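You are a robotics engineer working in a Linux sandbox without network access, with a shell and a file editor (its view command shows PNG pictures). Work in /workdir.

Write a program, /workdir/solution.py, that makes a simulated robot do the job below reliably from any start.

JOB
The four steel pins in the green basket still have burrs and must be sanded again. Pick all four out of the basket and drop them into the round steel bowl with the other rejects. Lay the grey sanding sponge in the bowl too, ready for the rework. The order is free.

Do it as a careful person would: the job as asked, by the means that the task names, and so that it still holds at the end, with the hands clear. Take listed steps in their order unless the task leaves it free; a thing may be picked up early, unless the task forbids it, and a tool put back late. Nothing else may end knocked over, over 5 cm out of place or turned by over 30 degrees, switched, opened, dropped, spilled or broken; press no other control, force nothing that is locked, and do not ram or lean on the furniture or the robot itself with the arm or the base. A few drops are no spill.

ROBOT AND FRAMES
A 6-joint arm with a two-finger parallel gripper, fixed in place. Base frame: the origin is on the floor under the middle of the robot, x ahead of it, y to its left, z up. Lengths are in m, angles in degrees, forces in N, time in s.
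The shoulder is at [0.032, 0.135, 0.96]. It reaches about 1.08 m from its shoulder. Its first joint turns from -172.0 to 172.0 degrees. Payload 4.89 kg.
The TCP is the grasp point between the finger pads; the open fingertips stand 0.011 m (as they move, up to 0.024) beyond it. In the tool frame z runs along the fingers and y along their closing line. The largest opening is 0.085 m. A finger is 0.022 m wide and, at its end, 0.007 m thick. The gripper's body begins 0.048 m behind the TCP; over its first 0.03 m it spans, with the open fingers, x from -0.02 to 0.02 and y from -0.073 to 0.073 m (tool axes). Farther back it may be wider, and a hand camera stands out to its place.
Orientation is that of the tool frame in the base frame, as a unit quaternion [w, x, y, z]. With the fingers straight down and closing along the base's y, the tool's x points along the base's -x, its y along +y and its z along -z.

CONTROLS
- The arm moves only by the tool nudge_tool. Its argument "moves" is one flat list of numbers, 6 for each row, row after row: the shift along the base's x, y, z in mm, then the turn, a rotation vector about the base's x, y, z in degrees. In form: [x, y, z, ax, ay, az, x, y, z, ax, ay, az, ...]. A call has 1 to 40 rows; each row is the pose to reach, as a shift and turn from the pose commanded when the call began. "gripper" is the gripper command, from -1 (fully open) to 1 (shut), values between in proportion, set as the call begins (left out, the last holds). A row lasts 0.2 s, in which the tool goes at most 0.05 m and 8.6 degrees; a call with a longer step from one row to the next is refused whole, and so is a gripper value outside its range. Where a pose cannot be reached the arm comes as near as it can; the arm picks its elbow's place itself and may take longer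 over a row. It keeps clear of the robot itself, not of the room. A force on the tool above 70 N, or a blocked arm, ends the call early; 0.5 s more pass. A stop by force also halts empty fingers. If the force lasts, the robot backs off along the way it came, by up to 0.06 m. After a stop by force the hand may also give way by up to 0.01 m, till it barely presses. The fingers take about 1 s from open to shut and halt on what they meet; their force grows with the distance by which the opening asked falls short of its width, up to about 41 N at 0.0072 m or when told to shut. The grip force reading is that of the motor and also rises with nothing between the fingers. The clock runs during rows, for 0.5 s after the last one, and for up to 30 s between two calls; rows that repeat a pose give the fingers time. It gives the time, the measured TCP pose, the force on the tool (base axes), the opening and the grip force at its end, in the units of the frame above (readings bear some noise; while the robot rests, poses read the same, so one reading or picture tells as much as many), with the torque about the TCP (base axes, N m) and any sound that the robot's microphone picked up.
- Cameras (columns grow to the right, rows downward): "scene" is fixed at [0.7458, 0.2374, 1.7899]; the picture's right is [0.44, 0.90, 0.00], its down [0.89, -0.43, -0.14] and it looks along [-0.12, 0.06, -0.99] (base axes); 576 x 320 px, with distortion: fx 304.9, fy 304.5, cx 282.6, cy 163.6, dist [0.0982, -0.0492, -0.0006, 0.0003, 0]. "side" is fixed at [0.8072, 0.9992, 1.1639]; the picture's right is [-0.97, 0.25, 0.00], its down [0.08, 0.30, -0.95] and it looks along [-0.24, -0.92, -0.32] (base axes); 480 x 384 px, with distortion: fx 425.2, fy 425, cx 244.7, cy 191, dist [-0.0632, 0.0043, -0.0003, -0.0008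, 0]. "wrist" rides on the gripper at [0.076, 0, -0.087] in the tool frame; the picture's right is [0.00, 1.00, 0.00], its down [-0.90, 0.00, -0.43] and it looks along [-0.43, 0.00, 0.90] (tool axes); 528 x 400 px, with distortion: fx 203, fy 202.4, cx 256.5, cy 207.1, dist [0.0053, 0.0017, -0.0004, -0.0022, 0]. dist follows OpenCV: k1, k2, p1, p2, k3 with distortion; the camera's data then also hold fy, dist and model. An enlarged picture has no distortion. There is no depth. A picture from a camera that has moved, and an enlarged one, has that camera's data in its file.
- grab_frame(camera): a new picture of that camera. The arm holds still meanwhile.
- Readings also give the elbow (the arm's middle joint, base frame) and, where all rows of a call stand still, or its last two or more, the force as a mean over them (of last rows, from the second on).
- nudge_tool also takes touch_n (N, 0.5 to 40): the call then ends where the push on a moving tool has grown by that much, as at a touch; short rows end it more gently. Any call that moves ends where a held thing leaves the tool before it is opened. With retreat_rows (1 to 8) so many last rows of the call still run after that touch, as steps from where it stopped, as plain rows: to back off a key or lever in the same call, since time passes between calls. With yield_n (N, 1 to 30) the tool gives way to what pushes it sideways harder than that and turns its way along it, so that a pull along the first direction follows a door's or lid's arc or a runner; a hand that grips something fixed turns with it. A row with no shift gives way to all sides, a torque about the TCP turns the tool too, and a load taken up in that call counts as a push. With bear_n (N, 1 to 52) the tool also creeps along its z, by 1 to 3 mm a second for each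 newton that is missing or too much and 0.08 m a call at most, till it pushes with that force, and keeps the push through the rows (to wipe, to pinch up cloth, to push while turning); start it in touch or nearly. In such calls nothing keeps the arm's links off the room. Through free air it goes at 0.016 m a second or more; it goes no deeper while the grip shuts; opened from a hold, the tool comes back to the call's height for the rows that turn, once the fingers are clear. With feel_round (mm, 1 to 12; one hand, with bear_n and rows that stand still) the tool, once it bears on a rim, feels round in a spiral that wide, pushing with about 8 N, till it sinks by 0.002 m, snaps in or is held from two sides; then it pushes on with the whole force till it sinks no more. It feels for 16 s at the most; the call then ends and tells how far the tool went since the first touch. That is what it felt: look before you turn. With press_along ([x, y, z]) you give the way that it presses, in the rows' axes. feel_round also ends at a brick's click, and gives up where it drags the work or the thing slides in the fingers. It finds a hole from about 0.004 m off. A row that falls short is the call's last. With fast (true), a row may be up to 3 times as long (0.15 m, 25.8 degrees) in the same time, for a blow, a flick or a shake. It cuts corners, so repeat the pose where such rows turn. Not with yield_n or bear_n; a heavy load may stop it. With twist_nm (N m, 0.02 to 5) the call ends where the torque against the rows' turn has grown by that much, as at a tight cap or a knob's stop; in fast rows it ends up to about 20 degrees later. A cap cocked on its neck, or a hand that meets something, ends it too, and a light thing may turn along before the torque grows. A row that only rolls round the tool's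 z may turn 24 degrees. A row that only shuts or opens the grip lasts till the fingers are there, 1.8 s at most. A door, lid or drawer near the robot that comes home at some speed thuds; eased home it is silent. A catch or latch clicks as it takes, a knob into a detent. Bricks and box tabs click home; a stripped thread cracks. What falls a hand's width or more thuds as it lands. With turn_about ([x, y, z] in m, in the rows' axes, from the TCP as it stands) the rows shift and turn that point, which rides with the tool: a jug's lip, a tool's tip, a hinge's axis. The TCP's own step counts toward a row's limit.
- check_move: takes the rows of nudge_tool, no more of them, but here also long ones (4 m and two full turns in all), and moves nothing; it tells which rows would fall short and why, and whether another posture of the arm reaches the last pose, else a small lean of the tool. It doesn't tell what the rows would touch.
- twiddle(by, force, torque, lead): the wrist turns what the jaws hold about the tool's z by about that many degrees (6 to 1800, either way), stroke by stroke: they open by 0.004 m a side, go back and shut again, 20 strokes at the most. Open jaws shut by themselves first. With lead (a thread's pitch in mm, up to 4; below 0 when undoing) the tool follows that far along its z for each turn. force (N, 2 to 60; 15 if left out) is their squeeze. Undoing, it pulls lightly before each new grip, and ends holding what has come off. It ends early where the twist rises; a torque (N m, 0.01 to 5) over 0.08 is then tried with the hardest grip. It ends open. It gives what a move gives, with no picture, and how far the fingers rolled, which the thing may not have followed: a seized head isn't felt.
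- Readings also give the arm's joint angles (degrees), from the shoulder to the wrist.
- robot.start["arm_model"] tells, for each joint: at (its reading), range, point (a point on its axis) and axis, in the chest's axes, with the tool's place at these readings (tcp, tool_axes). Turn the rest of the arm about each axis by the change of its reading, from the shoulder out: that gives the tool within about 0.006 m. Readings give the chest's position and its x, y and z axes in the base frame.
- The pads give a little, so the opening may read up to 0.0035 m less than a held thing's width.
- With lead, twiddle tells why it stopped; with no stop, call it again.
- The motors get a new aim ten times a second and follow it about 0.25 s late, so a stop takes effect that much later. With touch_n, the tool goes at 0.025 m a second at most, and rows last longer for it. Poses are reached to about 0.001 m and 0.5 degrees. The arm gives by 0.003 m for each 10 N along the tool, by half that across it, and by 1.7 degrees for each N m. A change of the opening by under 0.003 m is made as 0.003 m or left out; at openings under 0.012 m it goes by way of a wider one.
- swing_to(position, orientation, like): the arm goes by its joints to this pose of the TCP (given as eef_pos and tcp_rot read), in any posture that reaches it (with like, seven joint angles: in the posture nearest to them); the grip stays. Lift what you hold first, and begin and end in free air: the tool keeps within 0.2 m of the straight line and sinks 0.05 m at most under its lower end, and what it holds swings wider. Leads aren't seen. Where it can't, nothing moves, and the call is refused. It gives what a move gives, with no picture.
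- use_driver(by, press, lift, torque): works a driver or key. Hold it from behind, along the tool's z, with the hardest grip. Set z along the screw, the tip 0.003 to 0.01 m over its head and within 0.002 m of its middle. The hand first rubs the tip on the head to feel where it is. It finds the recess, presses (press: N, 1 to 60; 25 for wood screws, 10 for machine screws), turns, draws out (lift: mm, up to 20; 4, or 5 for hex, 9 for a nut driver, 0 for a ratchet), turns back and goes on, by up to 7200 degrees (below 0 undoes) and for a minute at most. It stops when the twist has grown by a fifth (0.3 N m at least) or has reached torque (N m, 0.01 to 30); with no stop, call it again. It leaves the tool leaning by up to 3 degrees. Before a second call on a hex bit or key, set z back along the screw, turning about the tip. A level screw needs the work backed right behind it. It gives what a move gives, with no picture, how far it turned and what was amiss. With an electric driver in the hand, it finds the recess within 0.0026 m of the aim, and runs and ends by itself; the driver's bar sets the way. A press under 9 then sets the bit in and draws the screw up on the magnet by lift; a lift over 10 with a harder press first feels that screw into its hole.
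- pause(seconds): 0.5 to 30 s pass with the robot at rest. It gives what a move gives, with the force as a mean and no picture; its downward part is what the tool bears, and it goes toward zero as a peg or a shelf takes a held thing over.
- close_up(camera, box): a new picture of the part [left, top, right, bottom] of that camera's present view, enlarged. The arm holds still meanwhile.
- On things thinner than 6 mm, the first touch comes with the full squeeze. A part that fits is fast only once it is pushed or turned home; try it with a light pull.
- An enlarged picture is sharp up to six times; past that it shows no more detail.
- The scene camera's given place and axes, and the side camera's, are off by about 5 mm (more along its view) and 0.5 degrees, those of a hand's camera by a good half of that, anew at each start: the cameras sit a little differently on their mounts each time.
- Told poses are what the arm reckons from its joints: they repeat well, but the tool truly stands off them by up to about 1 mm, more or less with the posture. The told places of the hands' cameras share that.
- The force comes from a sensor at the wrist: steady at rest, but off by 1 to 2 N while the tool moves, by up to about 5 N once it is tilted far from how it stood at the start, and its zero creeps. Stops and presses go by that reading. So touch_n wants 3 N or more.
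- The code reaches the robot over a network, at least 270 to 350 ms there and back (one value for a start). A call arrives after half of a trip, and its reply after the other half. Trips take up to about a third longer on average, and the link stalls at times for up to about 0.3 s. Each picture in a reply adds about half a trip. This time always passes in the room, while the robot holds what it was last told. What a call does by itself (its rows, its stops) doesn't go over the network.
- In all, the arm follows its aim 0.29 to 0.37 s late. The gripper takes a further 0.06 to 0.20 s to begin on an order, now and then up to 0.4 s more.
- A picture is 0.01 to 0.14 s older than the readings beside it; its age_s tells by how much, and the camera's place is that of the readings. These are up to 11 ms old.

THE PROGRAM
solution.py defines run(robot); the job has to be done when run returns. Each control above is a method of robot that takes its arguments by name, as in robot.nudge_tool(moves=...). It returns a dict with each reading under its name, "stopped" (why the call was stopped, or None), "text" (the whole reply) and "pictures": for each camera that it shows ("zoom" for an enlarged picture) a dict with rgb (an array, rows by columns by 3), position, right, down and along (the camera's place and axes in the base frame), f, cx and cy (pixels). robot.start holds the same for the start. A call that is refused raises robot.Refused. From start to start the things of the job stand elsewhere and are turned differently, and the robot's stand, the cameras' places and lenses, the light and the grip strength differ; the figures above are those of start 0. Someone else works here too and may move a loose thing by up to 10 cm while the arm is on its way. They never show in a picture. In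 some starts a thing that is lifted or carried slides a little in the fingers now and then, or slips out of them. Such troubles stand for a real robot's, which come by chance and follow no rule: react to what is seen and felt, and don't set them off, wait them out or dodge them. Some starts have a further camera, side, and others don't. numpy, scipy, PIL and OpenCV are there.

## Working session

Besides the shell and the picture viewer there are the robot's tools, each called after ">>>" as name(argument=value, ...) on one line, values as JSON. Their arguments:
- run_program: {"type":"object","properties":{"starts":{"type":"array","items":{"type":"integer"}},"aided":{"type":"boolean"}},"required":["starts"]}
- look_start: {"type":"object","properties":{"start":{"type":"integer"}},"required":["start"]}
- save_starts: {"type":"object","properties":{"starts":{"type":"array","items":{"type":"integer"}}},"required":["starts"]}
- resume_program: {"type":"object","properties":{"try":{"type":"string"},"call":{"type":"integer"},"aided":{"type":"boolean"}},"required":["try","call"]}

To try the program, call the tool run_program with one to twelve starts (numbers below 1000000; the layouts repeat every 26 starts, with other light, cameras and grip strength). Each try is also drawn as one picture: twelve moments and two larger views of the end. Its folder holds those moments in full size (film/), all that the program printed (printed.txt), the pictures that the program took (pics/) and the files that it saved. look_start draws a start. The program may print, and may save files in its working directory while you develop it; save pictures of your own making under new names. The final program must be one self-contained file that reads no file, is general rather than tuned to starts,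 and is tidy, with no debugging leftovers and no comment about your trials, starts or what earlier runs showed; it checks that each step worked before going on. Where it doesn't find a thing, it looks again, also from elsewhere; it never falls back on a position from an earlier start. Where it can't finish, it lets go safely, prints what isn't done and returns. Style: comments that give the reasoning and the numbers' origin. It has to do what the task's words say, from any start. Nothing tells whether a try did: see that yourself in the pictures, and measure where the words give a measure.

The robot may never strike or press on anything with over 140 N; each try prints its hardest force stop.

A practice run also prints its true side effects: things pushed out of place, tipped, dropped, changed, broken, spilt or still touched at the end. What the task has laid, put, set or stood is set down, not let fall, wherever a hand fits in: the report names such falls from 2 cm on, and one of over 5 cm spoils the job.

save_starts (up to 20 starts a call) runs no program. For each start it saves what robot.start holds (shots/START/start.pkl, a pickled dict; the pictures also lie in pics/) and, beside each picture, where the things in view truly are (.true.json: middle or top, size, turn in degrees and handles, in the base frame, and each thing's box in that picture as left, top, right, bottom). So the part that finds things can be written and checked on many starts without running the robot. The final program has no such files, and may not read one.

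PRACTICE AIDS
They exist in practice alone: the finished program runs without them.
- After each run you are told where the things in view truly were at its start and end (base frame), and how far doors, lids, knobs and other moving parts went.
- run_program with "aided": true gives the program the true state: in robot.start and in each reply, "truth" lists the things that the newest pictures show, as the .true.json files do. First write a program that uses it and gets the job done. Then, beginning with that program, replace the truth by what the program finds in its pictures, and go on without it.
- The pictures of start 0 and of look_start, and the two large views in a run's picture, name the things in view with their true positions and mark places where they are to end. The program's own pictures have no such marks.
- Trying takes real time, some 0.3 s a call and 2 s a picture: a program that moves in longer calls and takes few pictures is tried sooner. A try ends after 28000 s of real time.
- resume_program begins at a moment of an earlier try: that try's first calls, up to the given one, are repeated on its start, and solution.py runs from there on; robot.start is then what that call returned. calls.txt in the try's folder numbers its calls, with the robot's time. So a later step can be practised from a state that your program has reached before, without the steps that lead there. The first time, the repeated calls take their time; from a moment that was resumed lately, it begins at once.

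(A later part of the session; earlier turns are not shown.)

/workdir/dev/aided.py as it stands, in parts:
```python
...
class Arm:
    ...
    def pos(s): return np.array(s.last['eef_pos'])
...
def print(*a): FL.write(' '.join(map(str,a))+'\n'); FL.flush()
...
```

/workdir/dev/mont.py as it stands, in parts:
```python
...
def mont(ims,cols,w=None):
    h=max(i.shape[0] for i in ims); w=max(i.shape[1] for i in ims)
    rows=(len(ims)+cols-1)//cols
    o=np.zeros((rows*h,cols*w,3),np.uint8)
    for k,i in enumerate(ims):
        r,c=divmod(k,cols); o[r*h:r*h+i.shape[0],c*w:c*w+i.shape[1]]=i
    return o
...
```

>>> run_program(starts=[0])

```text
start 0: the program ran to its end; ended at 21 s after 16 calls; force stops 0; side effects: none; picture: runs/006_start0/film.png
truly, at the start (base frame, m): finished pin middle [0.674, 0.448, 0.787], turned 53.0 degrees; steel bowl middle [0.725, 0.173, 0.809], turned -45.0 degrees; finished pin middle [0.674, 0.48, 0.787], turned -104.0 degrees; finished pin middle [0.633, 0.506, 0.787], turned 30.0 degrees; finished pin middle [0.648, 0.531, 0.787], turned -47.0 degrees; sanding sponge middle [0.903, 0.023, 0.793]; rejected pin middle [0.713, 0.165, 0.788], turned -37.0 degrees; rejected pin middle [0.726, 0.172, 0.788], turned 140.0 degrees; rejected pin middle [0.735, 0.183, 0.788], turned -51.0 degrees; green basket middle [0.655, 0.493, 0.817], turned -51.0 degrees
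truly, at the end (base frame, m): finished pin middle [0.674, 0.448, 0.787], turned 53.0 degrees; steel bowl middle [0.725, 0.173, 0.809], turned -45.0 degrees; finished pin middle [0.674, 0.48, 0.787], turned -104.0 degrees; finished pin middle [0.633, 0.506, 0.787], turned 30.0 degrees; finished pin middle [0.648, 0.531, 0.787], turned -47.0 degrees; sanding sponge middle [0.903, 0.023, 0.793]; green basket middle [0.655, 0.493, 0.817], turned -51.0 degrees; bagged pin middle [0.856, 0.384, 0.784], turned 112.0 degrees; rejected pin middle [0.735, 0.183, 0.788], turned -51.0 degrees; bagged pin middle [0.867, 0.384, 0.795], turned 156.0 degrees; open pin bag middle [0.903, 0.381, 0.881]; bagged pin middle [0.871, 0.413, 0.788], turned 57.0 degrees; rejected pin middle [0.713, 0.165, 0.788], turned -37.0 degrees; bagged pin middle [0.87, 0.434, 0.791], turned -95.0 degrees; rejected pin middle [0.726, 0.172, 0.788], turned 140.0 degrees; bagged pin middle [0.875, 0.435, 0.784], turned 38.0 degrees
```

```bash
cd /workdir; mkdir -p dev/parts; cat > dev/parts/a_view.py <<'E'
import itertools

import cv2
import numpy as np
from scipy import ndimage
from scipy.optimize import least_squares
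from scipy.spatial.transform import Rotation


def heading(yaw):
    return np.array([np.cos(np.radians(yaw)), np.sin(np.radians(yaw))])


def unit_frame(yaw):
    """Rows: the level direction `yaw` and the one to its left."""
    return np.array([heading(yaw), heading(yaw + 90)])


class View:
    def __init__(self, pic, shift=(0, 0, 0)):
        self.pic = pic
        self.rgb = np.asarray(pic["rgb"])
        self.pos = np.array(pic["position"], float) + shift
        self.axes = np.array([pic["right"], pic["down"], pic["along"]], float)
        self.blind = np.zeros(self.rgb.shape[:2], np.uint8)

    def project(self, points):
        p = self.pic
        q = (np.asarray(points, float) - self.pos) @ self.axes.T
        depth = np.maximum(q[..., 2], 1e-3)
        x, y = q[..., 0] / depth, q[..., 1] / depth
        if p.get("dist") is not None:
            k1, k2, p1, p2, k3 = p["dist"]
            rr = np.minimum(x * x + y * y, 2.0)
            k = 1 + rr * (k1 + rr * (k2 + rr * k3))
            x, y = (x * k + 2 * p1 * x * y + p2 * (rr + 2 * x * x),
                    y * k + 2 * p2 * x * y + p1 * (rr + 2 * y * y))
        return np.stack([p["cx"] + p["f"] * x, p["cy"] + p.get("fy", p["f"]) * y], -1)


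class Plan:
    def __init__(self, view, centre, half, z, res, yaw=0.0):
        self.view, self.z, self.res, self.yaw = view, z, res, yaw
        self.frame = unit_frame(yaw)
        self.mid = np.round(np.broadcast_to(half, 2) / res)
        self.centre = np.array(centre[:2], float)
        cols, rows = np.meshgrid(np.arange(2 * self.mid[0] + 1), np.arange(2 * self.mid[1] + 1))
        self.xy = self.place(np.dstack([cols, rows]))
        uv = view.project(np.dstack([self.xy, np.full(cols.shape, z)])).astype(np.float32)
        self.rgb = cv2.remap(view.rgb, uv, None, cv2.INTER_LINEAR).astype(np.float32)
        self.seen = cv2.remap(255 - view.blind, uv, None, cv2.INTER_LINEAR) > 250

    def place(self, cell):
        return self.centre + ((np.asarray(cell, float) - self.mid) * self.res) @ self.frame

    def cell(self, xy):
        return (np.asarray(xy, float) - self.centre) @ self.frame.T / self.res + self.mid
E
cat > dev/t1.py <<'E'
import sys,pickle; sys.path.insert(0,'dev'); sys.path.insert(0,'dev/parts')
from a_view import *; from mont import mont
L=pickle.load(open('runs/006_start0/log.pkl','rb'))
ims=[]
for k,l in enumerate(L):
    v=View(l['pic']); R=Rotation.from_quat(np.roll(l['quat'],-1)).as_matrix()
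    ax=R[:,1] if k<3 else R[:,0]
    res=0.0005
    s,h=np.meshgrid(np.arange(-.11,.11,res),np.arange(-.2,.035,res))
    P=l['pos']+s[...,None]*ax+h[...,None]*R[:,2]
    im=cv2.remap(v.rgb,v.project(P).astype(np.float32),None,cv2.INTER_LINEAR)
    im=(255*(im/255.)**0.6).astype(np.uint8)[:,:,::-1].copy()
    for t in np.arange(-.1,.101,.02): cv2.line(im,(int((t+.11)/res),0),(int((t+.11)/res),999),(0,0,255) if abs(t)<1e-6 else (0,200,0),1)
    for t in np.arange(-.2,.03,.02): cv2.line(im,(0,int((t+.2)/res)),(999,int((t+.2)/res)),(0,0,255) if abs(t)<1e-6 else (0,200,0),1)
    ims.append(im)
cv2.imwrite('dev/v.png',mont(ims,4))
E
python3 dev/t1.py
```

```text
(no output)
```

View /workdir/dev/v.png

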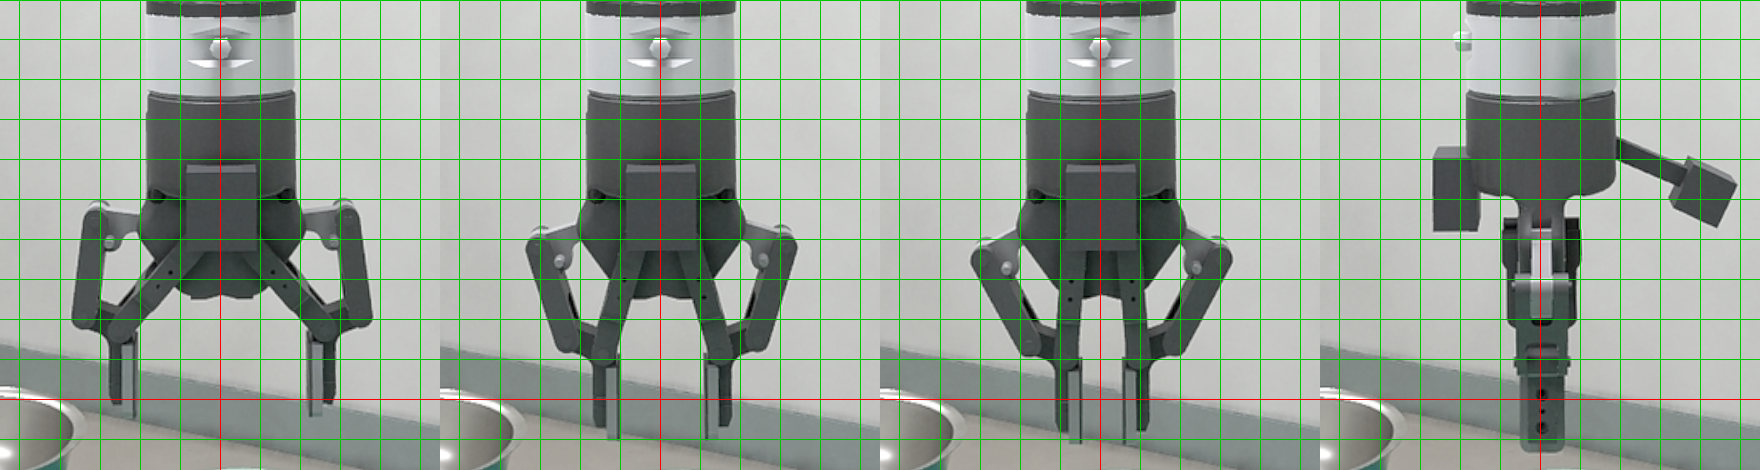

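```bash
cd /workdir; cat > dev/t2.py <<'E'
import sys,pickle; sys.path.insert(0,'dev'); sys.path.insert(0,'dev/parts')
from a_view import *; from mont import mont
L=pickle.load(open('runs/004_start0/log.pkl','rb'))
ims=[]
def grid(p,step):
    im=p.rgb[:,:,::-1].astype(np.uint8).copy()
    for k in range(-20,21):
        c=(p.mid+k*step/p.res).astype(int); col=(0,0,255) if k==0 else (255,80,0)
        cv2.line(im,(c[0],0),(c[0],9999),col,1); cv2.line(im,(0,c[1]),(9999,c[1]),col,1)
    return im
ims.append(grid(Plan(View(L[1]['pic']),(0.655,0.493),(.2,.2),0.85,.0008,-51),.04))
ims.append(grid(Plan(View(L[1]['pic']),(0.655,0.493),(.2,.2),0.783,.0008,-51),.04))
ims.append(grid(Plan(View(L[0]['pic']),(0.725,0.173),(.1,.1),0.836,.0004,-45),.02))
for i in (0,1,11):
    ims.append(grid(Plan(View(L[i]['pic']),(0.66,0.32),(.2,.2),0.815,.0008,-45),.04))
cv2.imwrite('dev/v.png',mont(ims,3))
E
python3 dev/t2.py
```

```text
(no output)
```

View /workdir/dev/v.png

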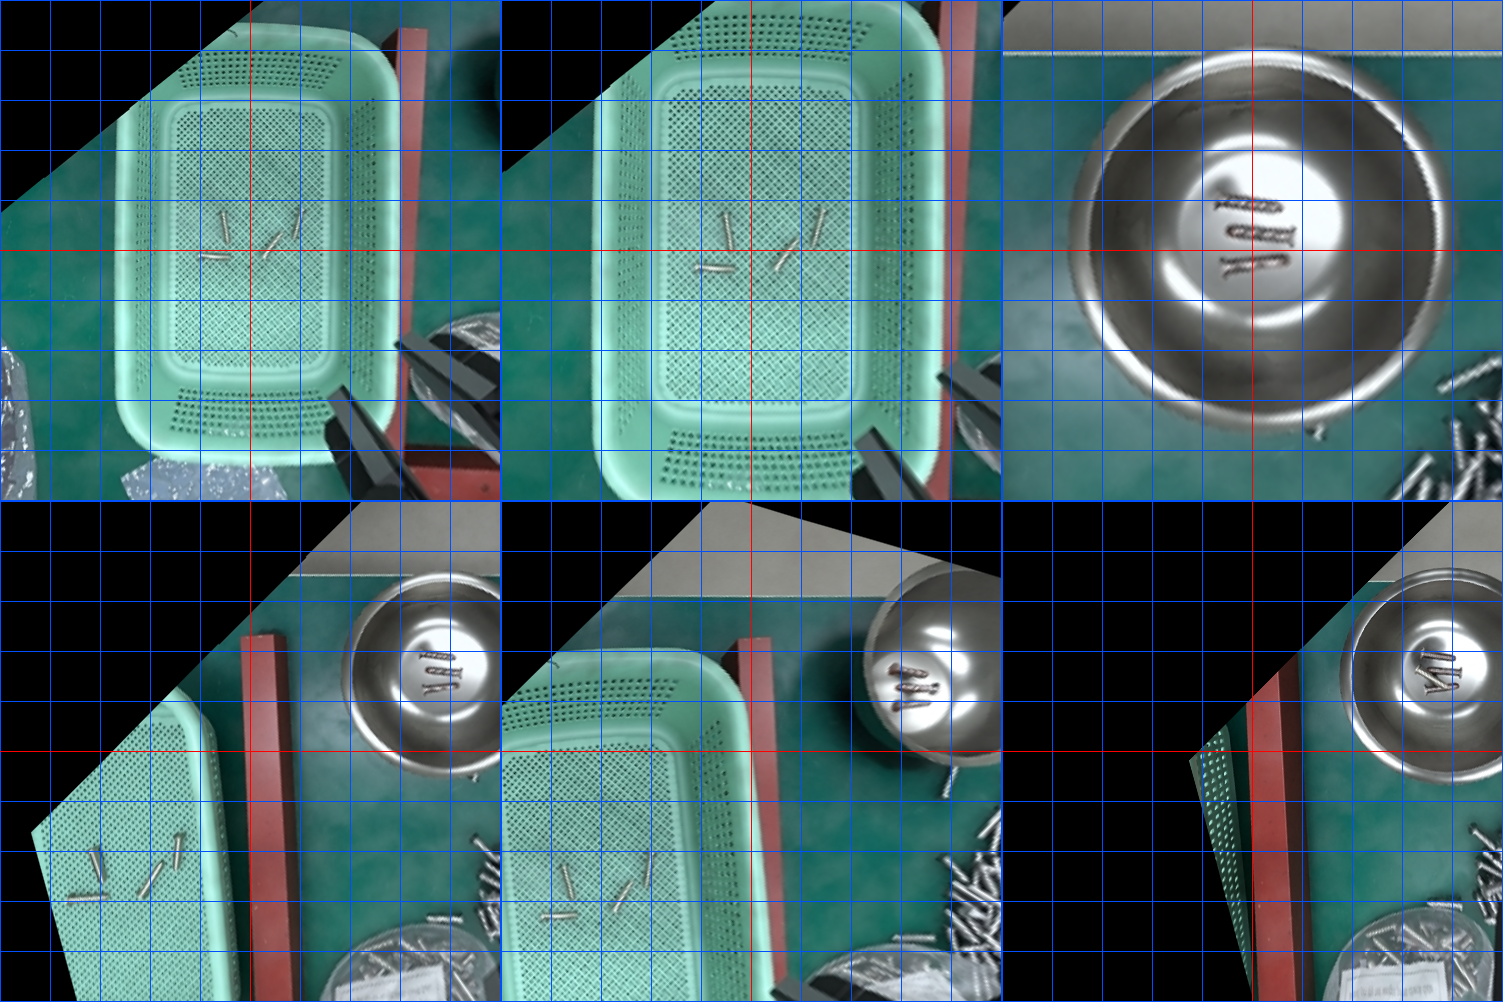

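```bash
cd /workdir; cat > dev/t3.py <<'E'
import sys,pickle,json,glob; sys.path.insert(0,'dev'); sys.path.insert(0,'dev/parts')
from a_view import *; from mont import mont
def feat(c):
    R,G,B=c; return [(G-R)/(G+R+1),(G-B)/(G+B+1),G]
out={}
def add(k,v,xy,z,h=0.008):
    p=Plan(v,xy,h,z,0.002)
    if p.seen.all(): out.setdefault(k,[]).append(feat(np.median(p.rgb.reshape(-1,3),0)))
for s in range(40):
    d=pickle.load(open(f'shots/{s}/start.pkl','rb'))
    t=json.load(open(f'shots/{s}/pics/000_scene.true.json'))['things']
    b=np.array([x for x in t if x['name']=='steel bowl'][0]['centre'][:2])-[.725,.173]
    v=View(d['pictures']['scene'])
    add('s basket',v,b+[.62,.45],.783); add('s basket',v,b+[.71,.55],.783);add('s sponge',v,b+[.903,.023],.805)
    add('s bench',v,b+[.76,.29],.78);add('s bench',v,b+[.82,.07],.78);add('s bench',v,b+[.47,.62],.78);add('s floor',v,b+[.70,.0],.78)
    add('s rail',v,b+[.666,.324],.815,.004)
for f in glob.glob('runs/005*/log.pkl'):
    L=pickle.load(open(f,'rb'))
    b=np.array([x for x in L[0]['truth'] if x['name']=='steel bowl'][0]['centre'][:2])-[.725,.173]
    for l in L:
        v=View(l['pic'])
        if l['tag'] in('basket','basketzoom','baskethigh'): add('w basket',v,b+[.62,.45],.783); add('w basket',v,b+[.66,.49],.783)
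        if l['tag'] in('sponge','spongenear'): add('w sponge',v,b+[.903,.023],.805); add('w bench',v,b+[.82,.07],.78)
        if l['tag'] in('bowlhigh',): add('w bench',v,b+[.76,.29],.78);add('w rail',v,b+[.666,.324],.815,.004); add('w floor',v,b+[.70,.0],.78)
        if l['tag']=='end': add('w sponge in bowl',v,b+[.725,.173],.826)
np.set_printoptions(precision=2,suppress=True,linewidth=150)
for k,v in sorted(out.items()):
    v=np.array(v); print(k,len(v),*[np.percentile(v[:,i],[0,5,50,95,100]) for i in range(3)])
ims=[]
for f in sorted(glob.glob('runs/005*/log.pkl')):
    L=pickle.load(open(f,'rb'))
    c=np.mean([x['centre'] for x in L[3]['truth'] if x['name']=='finished pin'],0)
    p=Plan(View(L[3]['pic']),c,(.06,.07),.787,.0005)
    r=cv2.GaussianBlur(p.rgb,(0,0),1); g=(r[...,1]-r[...,0])/(r[...,1]+r[...,0]+1)
    ims+=[p.rgb[:,:,::-1].astype(np.uint8),np.dstack([np.clip(60+g*600,0,255)]*3).astype(np.uint8)]
cv2.imwrite('dev/v.png',mont(ims,8))
E
python3 dev/t3.py
```

```text
s basket 79 [0.08 0.12 0.16 0.18 0.23] [0.03 0.03 0.07 0.09 0.1 ] [166.  175.  196.  233.2 244. ]
s bench 118 [0.08 0.1  0.38 0.62 0.67] [-0.01  0.01  0.06  0.1   0.12] [ 91.   94.  116.  158.9 200. ]
s floor 40 [-0.09 -0.06 -0.02  0.    0.05] [0.01 0.02 0.05 0.08 0.11] [ 99.   102.95 128.   160.15 165.  ]
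s rail 40 [-0.31 -0.28 -0.17 -0.09  0.07] [-0.03 -0.01  0.01  0.05  0.09] [ 53.    86.45 137.5  188.2  207.  ]
s sponge 40 [-0.1  -0.06 -0.03 -0.01  0.04] [-0.01 -0.    0.03  0.06  0.08] [109.   111.   126.5  156.15 160.  ]
w basket 264 [0.11 0.12 0.13 0.15 0.16] [0.04 0.04 0.07 0.09 0.09] [118. 142. 168. 198. 218.]
w bench 36 [0.08 0.08 0.21 0.36 0.39] [-0.01  0.01  0.04  0.07  0.08] [ 95.   102.   131.5  170.25 175.  ]
w floor 12 [-0.05 -0.05 -0.03 -0.02 -0.02] [0.02 0.03 0.05 0.07 0.08] [117.   121.95 141.5  166.15 170.  ]
w rail 12 [-0.26 -0.26 -0.24 -0.22 -0.22] [-0.    0.    0.03  0.05  0.05] [ 96.    97.1  113.5  131.95 138.  ]
w sponge 24 [-0.06 -0.06 -0.04 -0.02 -0.02] [0.   0.01 0.04 0.06 0.06] [ 94.    94.3  109.5  128.85 136.  ]
w sponge in bowl 12 [-0.06 -0.06 -0.04 -0.02 -0.02] [0.   0.01 0.03 0.05 0.06] [ 98.    98.   103.5  126.55 137.  ]
```

View /workdir/dev/v.png

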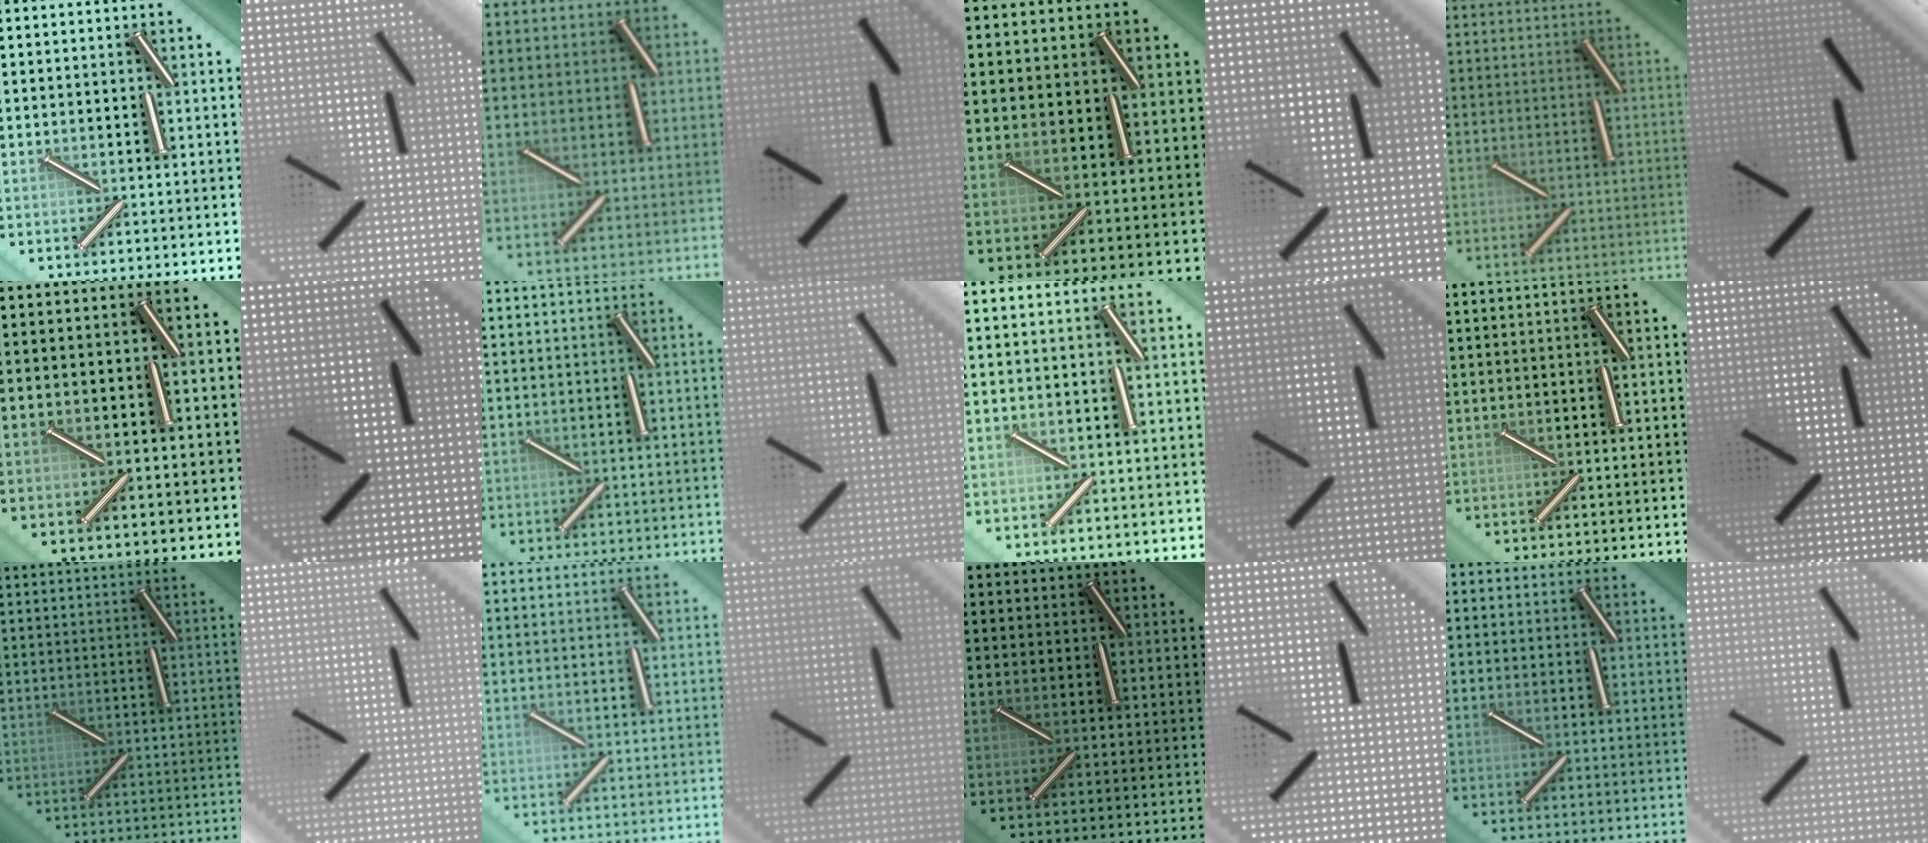

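```bash
cd /workdir; cat > dev/parts/a_view.py <<'E'
"""Move the four pins from the green basket, and then the sanding sponge, into the steel bowl.

The scene camera gives rough places and the hand's camera exact ones. Every thing is looked
at again just before the hand goes down to it, as someone may have moved it. The pins go
first, so that the sponge lies on them and covers none that would have to be checked.
Lengths are in m, angles in degrees, forces in N, all in the base frame unless noted.
"""
import itertools
from collections import namedtuple

import cv2
import numpy as np
from scipy import ndimage
from scipy.spatial.transform import Rotation

# --------------------------------------------------------------------------------------
# The things' own measures
# --------------------------------------------------------------------------------------
# Seen from above, each is a rectangle with round corners: half length, half width, corner
# radius, and the height of that outline over the thing's foot.
Shape = namedtuple("Shape", "name half_length half_width corner height")
BASKET = Shape("basket", 0.176, 0.114, 0.055, 0.070)
BOWL = Shape("bowl", 0.077, 0.077, 0.077, 0.055)
SPONGE = Shape("sponge", 0.049, 0.034, 0.002, 0.025)
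BASKET_FLOOR = 0.003        # thickness of the basket's floor
BASKET_WALL = 0.036         # the flat floor ends this far inside the rim's outline
PIN_COUNT = 4
PIN_LENGTH = 0.032
PIN_SHANK = 0.0065          # diameter
PIN_AXIS = 0.0045           # height of a lying pin's middle; its 11 mm head props it up
USUAL_BENCH = 0.78          # a workbench's height; only scales the first search

# A thing as found: xy of its middle, yaw of its long side, z of its outline, and the share
# of the outline that the picture bears out.
Thing = namedtuple("Thing", "shape xy yaw z support")
Pin = namedtuple("Pin", "xy yaw score")


# --------------------------------------------------------------------------------------
# Geometry
# --------------------------------------------------------------------------------------
def heading(yaw):
    return np.array([np.cos(np.radians(yaw)), np.sin(np.radians(yaw))])


def bearing(vector):
    return np.degrees(np.arctan2(vector[1], vector[0]))


def level_frame(yaw):
    """Rows: the level direction `yaw` and the one to its left."""
    return np.array([heading(yaw), heading(yaw + 90)])


def nearest_turn(yaw, to, period=180):
    """The angle nearest `to` that differs from `yaw` by whole periods."""
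    return to + (yaw - to + period / 2) % period - period / 2


def apart(a, b):
    return float(np.linalg.norm(np.asarray(a)[:2] - np.asarray(b)[:2]))


def at_height(xy, z):
    xy = np.asarray(xy, float)
    return np.concatenate([xy, np.broadcast_to(z, xy.shape[:-1])[..., None]], -1)


def ramp(value, zero, one):
    return np.clip((value - zero) / (one - zero), 0, 1)


def outside_by(thing, xy):
    """Signed distance of points from a thing's outline, below 0 inside."""
    s = thing.shape
    q = np.abs((xy - thing.xy) @ level_frame(thing.yaw).T)
    q = q - [s.half_length - s.corner, s.half_width - s.corner]
    return np.linalg.norm(np.maximum(q, 0), axis=-1) + np.minimum(q.max(-1), 0) - s.corner


def outline(thing, count=120):
    """Points on a thing's outline and the outward normals there."""
    s = thing.shape
    half = np.array([s.half_length, s.half_width])
    corners = half * [(1, 1), (-1, 1), (-1, -1), (1, -1), (1, 1)]
    run_up = np.cumsum([0, half[0], half[1], half[0], half[1]])
    along = (np.arange(count) + 0.5) / count * run_up[-1]
    box = np.stack([np.interp(along, run_up, corners[:, k]) for k in (0, 1)], -1)
    core = np.clip(box, s.corner - half, half - s.corner)
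    normals = (box - core) / np.linalg.norm(box - core, axis=1, keepdims=True)
    frame = level_frame(thing.yaw)
    return thing.xy + (core + s.corner * normals) @ frame, normals @ frame


# --------------------------------------------------------------------------------------
# Pictures
# --------------------------------------------------------------------------------------
def colour_ratio(rgb):
    """(G - R) / (G + R); the 10 keeps the grain of dark parts from counting as colour."""
    return (rgb[..., 1] - rgb[..., 0]) / (rgb[..., 1] + rgb[..., 0] + 10)


def colour_cast(pic):
    """What the colour ratio reads on grey, of which a whole picture holds plenty."""
    rgb = cv2.GaussianBlur(np.asarray(pic["rgb"], np.float32), (0, 0), 1.5)
    ratio = colour_ratio(rgb)[(rgb[..., 1] > 50) & (rgb[..., 1] < 240)]
    ratio = ratio[np.abs(ratio + 0.02) < 0.08]
    return float(np.median(ratio)) if ratio.size else 0.0


class View:
    """A picture with its camera. `blind` marks the pixels that the hand hides."""

    def __init__(self, pic, cast, shift=(0, 0, 0)):
        self.pic = pic
        self.pos = np.array(pic["position"], float) + shift
        self.axes = np.array([pic["right"], pic["down"], pic["along"]], float)
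        self.rgb = cv2.GaussianBlur(np.asarray(pic["rgb"], np.float32), (0, 0), 0.7)
        self.blind = np.zeros(self.rgb.shape[:2], np.uint8)
        # About 0 on steel and sponge, over 0.1 on bench and basket, under -0.1 on the red rails.
        self.green = colour_ratio(self.rgb) - cast
        self.light = np.log(self.rgb.mean(-1) + 10)

    def project(self, points):
        p = self.pic
        q = (np.asarray(points, float) - self.pos) @ self.axes.T
        depth = np.maximum(q[..., 2], 1e-3)
        x, y = q[..., 0] / depth, q[..., 1] / depth
        if p.get("dist") is not None:
            k1, k2, p1, p2, k3 = p["dist"]
            rr = np.minimum(x * x + y * y, 2.0)     # farther out the polynomial folds back
            k = 1 + rr * (k1 + rr * (k2 + rr * k3))
            x, y = (x * k + 2 * p1 * x * y + p2 * (rr + 2 * x * x),
                    y * k + 2 * p2 * x * y + p1 * (rr + 2 * y * y))
        return np.stack([p["cx"] + p["f"] * x, p["cy"] + p.get("fy", p["f"]) * y], -1)

    def pixel_size(self, point):
        return max((np.asarray(point) - self.pos) @ self.axes[2], 0.05) / self.pic["f"]

    def sample(self, image, xy, z):
        """An image's values at a 2-D array of level points, and which of them are in sight."""
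        uv = np.clip(self.project(at_height(xy, z)), -1e4, 1e4).astype(np.float32)
        seen = cv2.remap(255 - self.blind, uv, None, cv2.INTER_LINEAR) > 250
        return cv2.remap(np.asarray(image, np.float32), uv, None, cv2.INTER_LINEAR), seen

    def hide(self, corners):
        hull = cv2.convexHull(np.clip(self.project(corners), -2e4, 2e4).astype(np.int32))
        cv2.fillConvexPoly(self.blind, hull, 255)


def grid(centre, half, cell):
    """Level points round `centre`: x grows with the column, y with the row."""
    steps = np.arange(-round(half / cell), round(half / cell) + 1) * cell
    return np.dstack(np.meshgrid(steps, steps)) + np.asarray(centre)[:2]


def mean_under(kernel, image, seen, least=0.5):
    """The mean of the seen cells under a kernel; NaN where under `least` of it is seen."""
    kernel = (kernel / kernel.sum()).astype(np.float32)
    weight, total = (cv2.filter2D(layer.astype(np.float32), -1, kernel,
                                  borderType=cv2.BORDER_CONSTANT)
                     for layer in (seen, image * seen))
    return np.where(weight >= least, total / np.maximum(weight, 1e-6), np.nan)


# --------------------------------------------------------------------------------------
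# Finding basket, bowl and sponge
# --------------------------------------------------------------------------------------
def likeness(view, shape):
    """An image from 0 to about 1: how much each pixel looks like a part of that thing."""
    grey = ramp(np.abs(view.green), 0.10, 0.04)
    if shape is BOWL:
        return grey
    if shape is BASKET:
        # The bench is green too, but has a third of the pale basket's red.
        return ramp(view.green, 0.04, 0.10) * view.rgb[..., 0] / 150
    # The sponge is plain mid grey, unlike heaps of pins, white slips and black phones.
    rough = cv2.morphologyEx(view.light, cv2.MORPH_GRADIENT, np.ones((3, 3)))
    level = view.rgb.mean(-1)
    return grey * ramp(rough, 0.16, 0.06) * ramp(level, 40, 60) * ramp(level, 215, 185)


def rough_places(view, shape, centre, half, z, count=6):
    """The best few places of a template: like the thing inside its outline, unlike it outside."""
    cell = shape.half_width / 14
    xy = grid(centre, half + shape.half_length, cell)
    like, seen = view.sample(likeness(view, shape), xy, z)
    near = grid((0, 0), np.hypot(shape.half_length, shape.half_width) + 4 * cell, cell)
    yaws = [0] if shape is BOWL else np.arange(0, 180, 7.5)
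    scores = []
    for yaw in yaws:
        d = outside_by(Thing(shape, np.zeros(2), yaw, z, 0), near) / cell
        inside = (d < 0) * (0.3 + (d > -3))     # the band along the outline says the most
        scores.append(mean_under(inside, like, seen, 0.4)
                      - 0.7 * mean_under((d > 0) & (d < 3), like, seen, 0.3))
    scores = np.nan_to_num(np.array(scores), nan=-1)
    best = np.where(np.linalg.norm(xy - centre, axis=-1) <= half, scores.max(0), -1)
    places = []
    while len(places) < count and best.max() > 0.1:
        row, col = np.unravel_index(best.argmax(), best.shape)
        places.append(Thing(shape, xy[row, col], yaws[scores[:, row, col].argmax()], z, 0))
        best[np.linalg.norm(xy - xy[row, col], axis=-1) < shape.half_width / 2] = -1
    return places


def edge_offsets(view, thing, reach, pixel):
    """For each outline point: how far out the picture's edge lies, whether there is a clear
    edge, and whether the point is in sight."""
    points, normals = outline(thing)
    out = np.arange(-reach - 2 * pixel, reach + 2.1 * pixel, pixel / 2)
    xy = points[:, None] + out[None, :, None] * normals[:, None]

    def rise(image):
        values, seen = view.sample(image, xy, thing.z)
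        # Scaled to read about the height of a step that is blurred over a few pixels.
        return 7 * ndimage.gaussian_filter1d(values, 2, axis=1, order=1), seen.all(1)

    if thing.shape is BASKET:
        step, seen = rise(-likeness(view, BASKET) / 3)
    elif thing.shape is BOWL:
        # Brightness has edges all over the shiny rim; only its outer one turns green.
        step, seen = rise(np.minimum(np.abs(view.green), 0.25))
    else:
        # In the bowl the sponge differs from its ground by brightness alone.
        step, seen = rise(np.minimum(np.abs(view.green), 0.25))
        step = np.maximum(step, 0) + np.abs(rise(view.light)[0]) / 3
    step, out = step[:, 3:-3], out[3:-3]
    peak = step.argmax(1)
    weights = np.maximum(step - 0.7 * step.max(1, keepdims=True), 0)
    weights *= np.abs(np.arange(len(out)) - peak[:, None]) <= 3
    offsets = weights @ out / np.maximum(weights.sum(1), 1e-9)
    return offsets, seen & (step.max(1) > 0.04), seen


def fit_outline(view, thing, free_height=True):
    """Draw a roughly placed outline onto the picture's edges. As its true size is known,
    the size at which it shows gives its height."""
    pixel = view.pixel_size(at_height(thing.xy, thing.z))
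    close = max(0.001, 0.8 * pixel, thing.shape.half_width / 60)
    for reach in np.maximum(thing.shape.half_width * np.array([0.2, 0.12, 0.06, 0.04]), 2 * close):
        offsets, clear, seen = edge_offsets(view, thing, reach, pixel)
        points, normals = outline(thing)
        arm = points - thing.xy
        # How shift, turn (radians) and growth each move a point along its normal.
        moves = np.column_stack([normals, arm[:, 0] * normals[:, 1] - arm[:, 1] * normals[:, 0],
                                 (arm * normals).sum(1) * free_height])
        change = np.zeros(4)
        for spread in np.geomspace(reach, close / 2, 8):
            weights = clear / (1 + ((offsets - moves @ change) / spread) ** 2) ** 2
            normal = moves.T * weights @ moves + np.diag([1e-2, 1e-2, 1e-4, 1e-4])
            change = np.linalg.solve(normal, moves.T * weights @ offsets)
        on_outline = clear & (np.abs(offsets - moves @ change) < close)
        shown = at_height(thing.xy + change[:2], thing.z)
        place = view.pos + (shown - view.pos) / np.exp(change[3])
        thing = Thing(thing.shape, place[:2], thing.yaw + np.degrees(change[2]), place[2],
                      on_outline.sum() / max(seen.sum(), len(seen) / 2))
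    return thing


def plain_share(view, thing):
    """The share of a thing's inside that looks as it should."""
    xy = grid(thing.xy, thing.shape.half_length, thing.shape.half_width / 15)
    like, seen = view.sample(likeness(view, thing.shape), xy, thing.z)
    inside = seen & (outside_by(thing, xy) < -0.15 * thing.shape.half_width)
    return float((like[inside] > 0.3).mean()) if inside.any() else 0.0


def find(view, shape, centre, half, z, free_height=True):
    """The thing of that shape within `half` of `centre`, its outline about at height z; or None."""
    found = [fit_outline(view, place, free_height)
             for place in rough_places(view, shape, np.asarray(centre), half, z)]
    found = [t for t in found if t.support > LEAST_SUPPORT and plain_share(view, t) > 0.75
             and abs(t.z - z) < 0.12 * (view.pos[2] - z)]
    return max(found, key=lambda t: t.support, default=None)


LEAST_SUPPORT = 0.3


# --------------------------------------------------------------------------------------
# Finding pins
# --------------------------------------------------------------------------------------
PIN_CELL = 0.0006


def steel_map(view, xy, z):
    """How far each cell's colour has gone from its green ground (0) to steel (1)."""
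    green, seen = view.sample(view.green, xy, z)
    green = cv2.GaussianBlur(green, (0, 0), 0.0005 / PIN_CELL)
    # A median over 35 mm passes over pins and follows the lamps' glare.
    coded = np.where(seen, ramp(green, -0.1, 0.7) * 255, 128).astype(np.uint8)
    ground = cv2.medianBlur(coded, int(0.035 / PIN_CELL) | 1) / 255 * 0.8 - 0.1
    ground = np.clip(ground, 0.08, 0.25)
    return ramp(green / ground, 0.85, 0.35) * ramp(green, -0.14, -0.07), seen


def pin_coordinates(xy, centre, yaw):
    return np.moveaxis(np.abs((xy - centre) @ level_frame(yaw).T), -1, 0)


def find_pins(view, centre, half, z, allowed=None):
    """Pins lying at height z near `centre`, best first. `allowed` maps points to a mask."""
    xy = grid(centre, half + PIN_LENGTH, PIN_CELL)
    steel, seen = steel_map(view, xy, z)
    if allowed is not None:
        seen &= allowed(xy)
    # The search runs on every second cell, the fine fit on all.
    coarse, coarse_seen, coarse_xy = steel[::2, ::2], seen[::2, ::2], xy[::2, ::2]
    near = grid((0, 0), 0.024, 2 * PIN_CELL)
    yaws = np.arange(0, 180, 7.5)
    scores = []
    for yaw in yaws:
        along, across = pin_coordinates(near, 0, yaw)
        # A pin's sides mirror the green, so only a 4 mm core shows as steel.
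        core = (along < 0.0145) & (across < 0.002)
        around = (along < 0.022) & (across < 0.009) & ((along > 0.018) | (across > 0.005))
        scores.append(mean_under(core, coarse, coarse_seen, 0.8)
                      - mean_under(around, coarse, coarse_seen, 0.4))
    scores = np.nan_to_num(np.array(scores), nan=-1)
    best = scores.max(0)
    pins = []
    free = np.ones(steel.shape, bool)
    while best.max() > 0.3 and len(pins) < 200:
        row, col = np.unravel_index(best.argmax(), best.shape)
        score, best[row, col] = best[row, col], -1
        window = np.s_[max(2 * row - 50, 0):2 * row + 51, max(2 * col - 50, 0):2 * col + 51]
        pin = Pin(coarse_xy[row, col], yaws[scores[:, row, col].argmax()], float(score))
        pin, own = centre_pin(pin, xy[window], steel[window] * seen[window])
        along, across = pin_coordinates(xy[window], pin.xy, pin.yaw)
        body = (along < 0.017) & (across < 0.004)
        # A bar that runs mostly over pins already found is a ghost of those.
        if free[window][own].mean() > 0.7 and apart(pin.xy, centre) < half:
            pins.append(pin)
            free[window][body] = False
        best[row, col] = -1
        best[window[0].start // 2:row + 26, window[1].start // 2:col + 26][body[::2, ::2]] = -1
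    return pins


def centre_pin(pin, xy, steel):
    """Refine a pin by the moments of the steel along it; also returns the cells used."""
    for _ in range(4):
        along, across = pin_coordinates(xy, pin.xy, pin.yaw)
        own = (along < 0.0175) & (across < 0.0035)
        weights = steel[own] + 1e-6
        spread = np.cov(xy[own].T, aweights=weights)
        pin = Pin(np.average(xy[own], 0, weights), bearing(np.linalg.eigh(spread)[1][:, 1]),
                  pin.score)
    return pin, own
E
cat > dev/t4.py <<'E'
import sys,pickle,json,glob,time; sys.path.insert(0,'dev'); sys.path.insert(0,'dev/parts')
from a_view import *; import a_view as A; from mont import mont
for s in range(40):
    d=pickle.load(open(f'shots/{s}/start.pkl','rb'))
    t=json.load(open(f'shots/{s}/pics/000_scene.true.json'))['things']
    b=np.array([x for x in t if x['name']=='steel bowl'][0]['centre'][:2])-[.725,.173]
    pic=d['pictures']['scene']; v=View(pic,colour_cast(pic)); o=f'{s} {colour_cast(pic):.2f} {colour_cast(d["pictures"]["wrist"]):.2f}'; t0=time.time()
    for sh,tr in ((BASKET,(.655,.493)),(BOWL,(.725,.173)),(SPONGE,(.903,.023))):
        c=[fit_outline(v,p) for p in rough_places(v,sh,np.array([.6,.3]),.7,.78+sh.height)]
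        good=[x for x in c if apart(x.xy,b+tr)<.03]; bad=[x for x in c if apart(x.xy,b+tr)>=.03 and plain_share(v,x)>.75 and abs(x.z-.78-sh.height)<.11]
        g=max(good,key=lambda x:x.support,default=None)
        o+=' | '+(f'{apart(g.xy,b+tr)*1000:3.0f} z{(g.z-sh.height-.78)*1000:4.0f} s{g.support:.2f} p{plain_share(v,g):.2f}' if g else 'NONE')+f' bad{max([x.support for x in bad],default=0):.2f}'
    print(o,f'{time.time()-t0:.1f}')
E
python3 dev/t4.py
```

```text
0 0.01 0.00 |  11 z   2 s0.88 p1.00 bad0.42 |  11 z  25 s0.83 p1.00 bad0.38 |  17 z  40 s1.00 p0.98 bad0.40 2.1
1 -0.03 -0.02 |  13 z -14 s0.81 p1.00 bad0.52 |  20 z  18 s0.84 p1.00 bad0.32 | NONE bad0.96 2.1
2 -0.02 -0.04 |  11 z  -5 s0.85 p1.00 bad0.53 |  15 z  19 s0.78 p1.00 bad0.39 |  16 z  35 s0.99 p0.98 bad0.51 1.9
3 -0.02 -0.02 |   4 z  -0 s0.91 p1.00 bad0.50 |  11 z  20 s0.80 p1.00 bad0.35 |  12 z  29 s1.00 p0.99 bad0.49 2.1
4 -0.03 -0.04 |   8 z  -1 s0.92 p1.00 bad0.50 |   6 z  27 s0.82 p1.00 bad0.42 |   9 z  31 s1.00 p0.99 bad0.00 1.8
5 -0.01 -0.05 |   2 z   2 s0.87 p1.00 bad0.43 |   4 z  28 s0.82 p1.00 bad0.33 |  10 z  39 s0.99 p1.00 bad0.51 1.6
6 -0.02 -0.02 |   9 z  -4 s0.78 p1.00 bad0.51 |  14 z  20 s0.98 p1.00 bad0.46 | NONE bad0.64 1.6
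7 -0.00 -0.02 |  10 z  -4 s0.91 p1.00 bad0.46 |  13 z  20 s0.84 p1.00 bad0.54 |   7 z  21 s0.99 p0.99 bad0.44 1.8
8 -0.01 -0.03 |  11 z -12 s0.88 p1.00 bad0.73 |  12 z   9 s0.78 p1.00 bad0.37 |  21 z  25 s0.91 p0.97 bad0.49 1.8
9 -0.00 -0.02 |   5 z   5 s0.86 p1.00 bad0.71 |   9 z  24 s0.80 p1.00 bad0.35 |  23 z  45 s0.99 p0.96 bad0.49 1.7
10 -0.03 -0.04 |   7 z -17 s0.72 p1.00 bad0.46 |  10 z  20 s0.92 p1.00 bad0.41 |  21 z  38 s0.97 p0.96 bad0.49 1.7
11 -0.02 -0.03 |   8 z  -5 s0.88 p1.00 bad0.52 |   9 z  25 s0.85 p1.00 bad0.42 |   6 z  28 s1.00 p0.98 bad0.59 1.7
12 -0.03 -0.05 |  12 z   0 s0.87 p1.00 bad0.62 |  10 z  29 s0.83 p1.00 bad0.57 |  23 z  55 s0.97 p0.95 bad0.51 1.7
13 -0.06 -0.03 |   3 z   6 s0.82 p1.00 bad0.51 |  10 z  30 s0.80 p1.00 bad0.33 |  14 z  40 s0.97 p0.99 bad0.51 2.1
14 -0.03 -0.02 |   6 z   9 s0.77 p1.00 bad0.49 |  10 z  37 s0.96 p1.00 bad0.38 |  19 z  44 s0.98 p1.00 bad0.41 1.9
15 -0.01 -0.01 |   6 z   0 s0.88 p1.00 bad0.50 |   4 z  25 s0.87 p1.00 bad0.40 | NONE bad0.49 2.1
16 -0.03 -0.01 |   2 z   9 s0.69 p1.00 bad0.64 |   8 z  25 s0.78 p1.00 bad0.29 |  16 z  35 s0.82 p1.00 bad0.63 2.0
17 -0.03 -0.02 |  10 z  -2 s0.81 p1.00 bad0.68 |   4 z  33 s0.80 p1.00 bad0.41 |  13 z  60 s0.97 p0.97 bad0.49 2.0
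18 0.00 -0.04 |   8 z   4 s0.73 p1.00 bad0.45 |  14 z  25 s0.95 p1.00 bad0.38 |  20 z  28 s0.98 p1.00 bad0.65 2.0
19 -0.04 -0.03 |   6 z  -3 s0.88 p1.00 bad0.47 |  10 z  29 s0.97 p1.00 bad0.40 | NONE bad0.82 2.0
20 -0.02 -0.04 |   8 z  10 s0.90 p1.00 bad0.55 |  11 z  32 s0.80 p1.00 bad0.38 |   7 z  47 s1.00 p0.98 bad0.52 2.0
21 -0.01 -0.04 |   6 z  -1 s0.87 p1.00 bad0.60 |  10 z  25 s0.82 p1.00 bad0.00 |  24 z  45 s0.98 p0.97 bad0.45 1.9
22 -0.00 -0.00 |   3 z  16 s0.68 p1.00 bad0.59 |   6 z  33 s0.79 p1.00 bad0.32 |  15 z  47 s0.98 p0.99 bad0.51 1.9
23 -0.02 -0.04 |  11 z   4 s0.81 p1.00 bad0.46 |  10 z  38 s0.97 p1.00 bad0.34 |  22 z  49 s1.00 p0.95 bad0.42 1.8
24 -0.01 -0.03 |   6 z  -7 s0.88 p1.00 bad0.49 |   6 z  22 s0.86 p1.00 bad0.36 | NONE bad0.64 1.9
25 -0.02 -0.01 |   6 z  -3 s0.86 p1.00 bad0.47 |  13 z  28 s0.98 p1.00 bad0.42 | NONE bad0.48 2.0
26 -0.01 -0.02 |   7 z  -5 s0.67 p1.00 bad0.47 |  12 z  30 s0.98 p1.00 bad0.47 |  17 z  36 s0.99 p0.99 bad0.60 2.0
27 -0.04 -0.04 |   8 z -13 s0.87 p1.00 bad0.63 |  25 z  22 s0.80 p1.00 bad0.00 | NONE bad0.93 2.0
28 -0.00 -0.01 |   8 z   3 s0.89 p1.00 bad0.46 |   7 z  28 s0.87 p1.00 bad0.41 | NONE bad0.52 1.9
29 -0.04 -0.04 |  12 z -10 s0.93 p1.00 bad0.49 |  21 z  32 s0.88 p1.00 bad0.37 |  15 z  31 s1.00 p0.98 bad0.50 2.1
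30 -0.03 -0.05 |   4 z  -6 s0.80 p1.00 bad0.47 |  11 z  27 s0.98 p1.00 bad0.34 | NONE bad0.60 2.0
31 0.04 -0.01 |   5 z  -7 s0.88 p1.00 bad0.55 |   4 z  14 s0.86 p1.00 bad0.80 | NONE bad0.51 1.9
32 -0.03 -0.02 |   5 z  13 s0.81 p1.00 bad0.45 |   3 z  41 s0.91 p1.00 bad0.41 |   7 z  36 s0.98 p1.00 bad0.46 2.0
33 -0.02 -0.03 |  11 z  -7 s0.71 p1.00 bad0.47 |  12 z  24 s1.00 p1.00 bad0.52 |  17 z  21 s1.00 p0.99 bad0.49 2.0
34 -0.01 -0.01 |   6 z -10 s0.89 p1.00 bad0.50 |   5 z  15 s0.90 p1.00 bad0.35 | NONE bad0.51 2.0
35 -0.02 -0.03 |   7 z   0 s0.78 p1.00 bad0.60 |   5 z  34 s0.86 p1.00 bad0.58 | NONE bad0.66 2.0
36 -0.04 -0.04 |   8 z -16 s0.83 p1.00 bad0.49 |  11 z  18 s0.89 p1.00 bad0.38 | NONE bad0.38 2.0
37 -0.04 -0.01 |   2 z -17 s0.71 p1.00 bad0.44 |   3 z  22 s0.90 p1.00 bad0.31 | NONE bad0.43 2.0
38 -0.03 -0.03 |   6 z   8 s0.78 p1.00 bad0.53 |   7 z  30 s0.97 p1.00 bad0.48 |  10 z  31 s0.97 p0.98 bad0.39 2.0
39 -0.09 -0.01 |   3 z  -3 s0.80 p1.00 bad0.47 |  10 z  36 s0.98 p1.00 bad0.42 |  20 z  42 s0.98 p0.99 bad0.49 2.1
```

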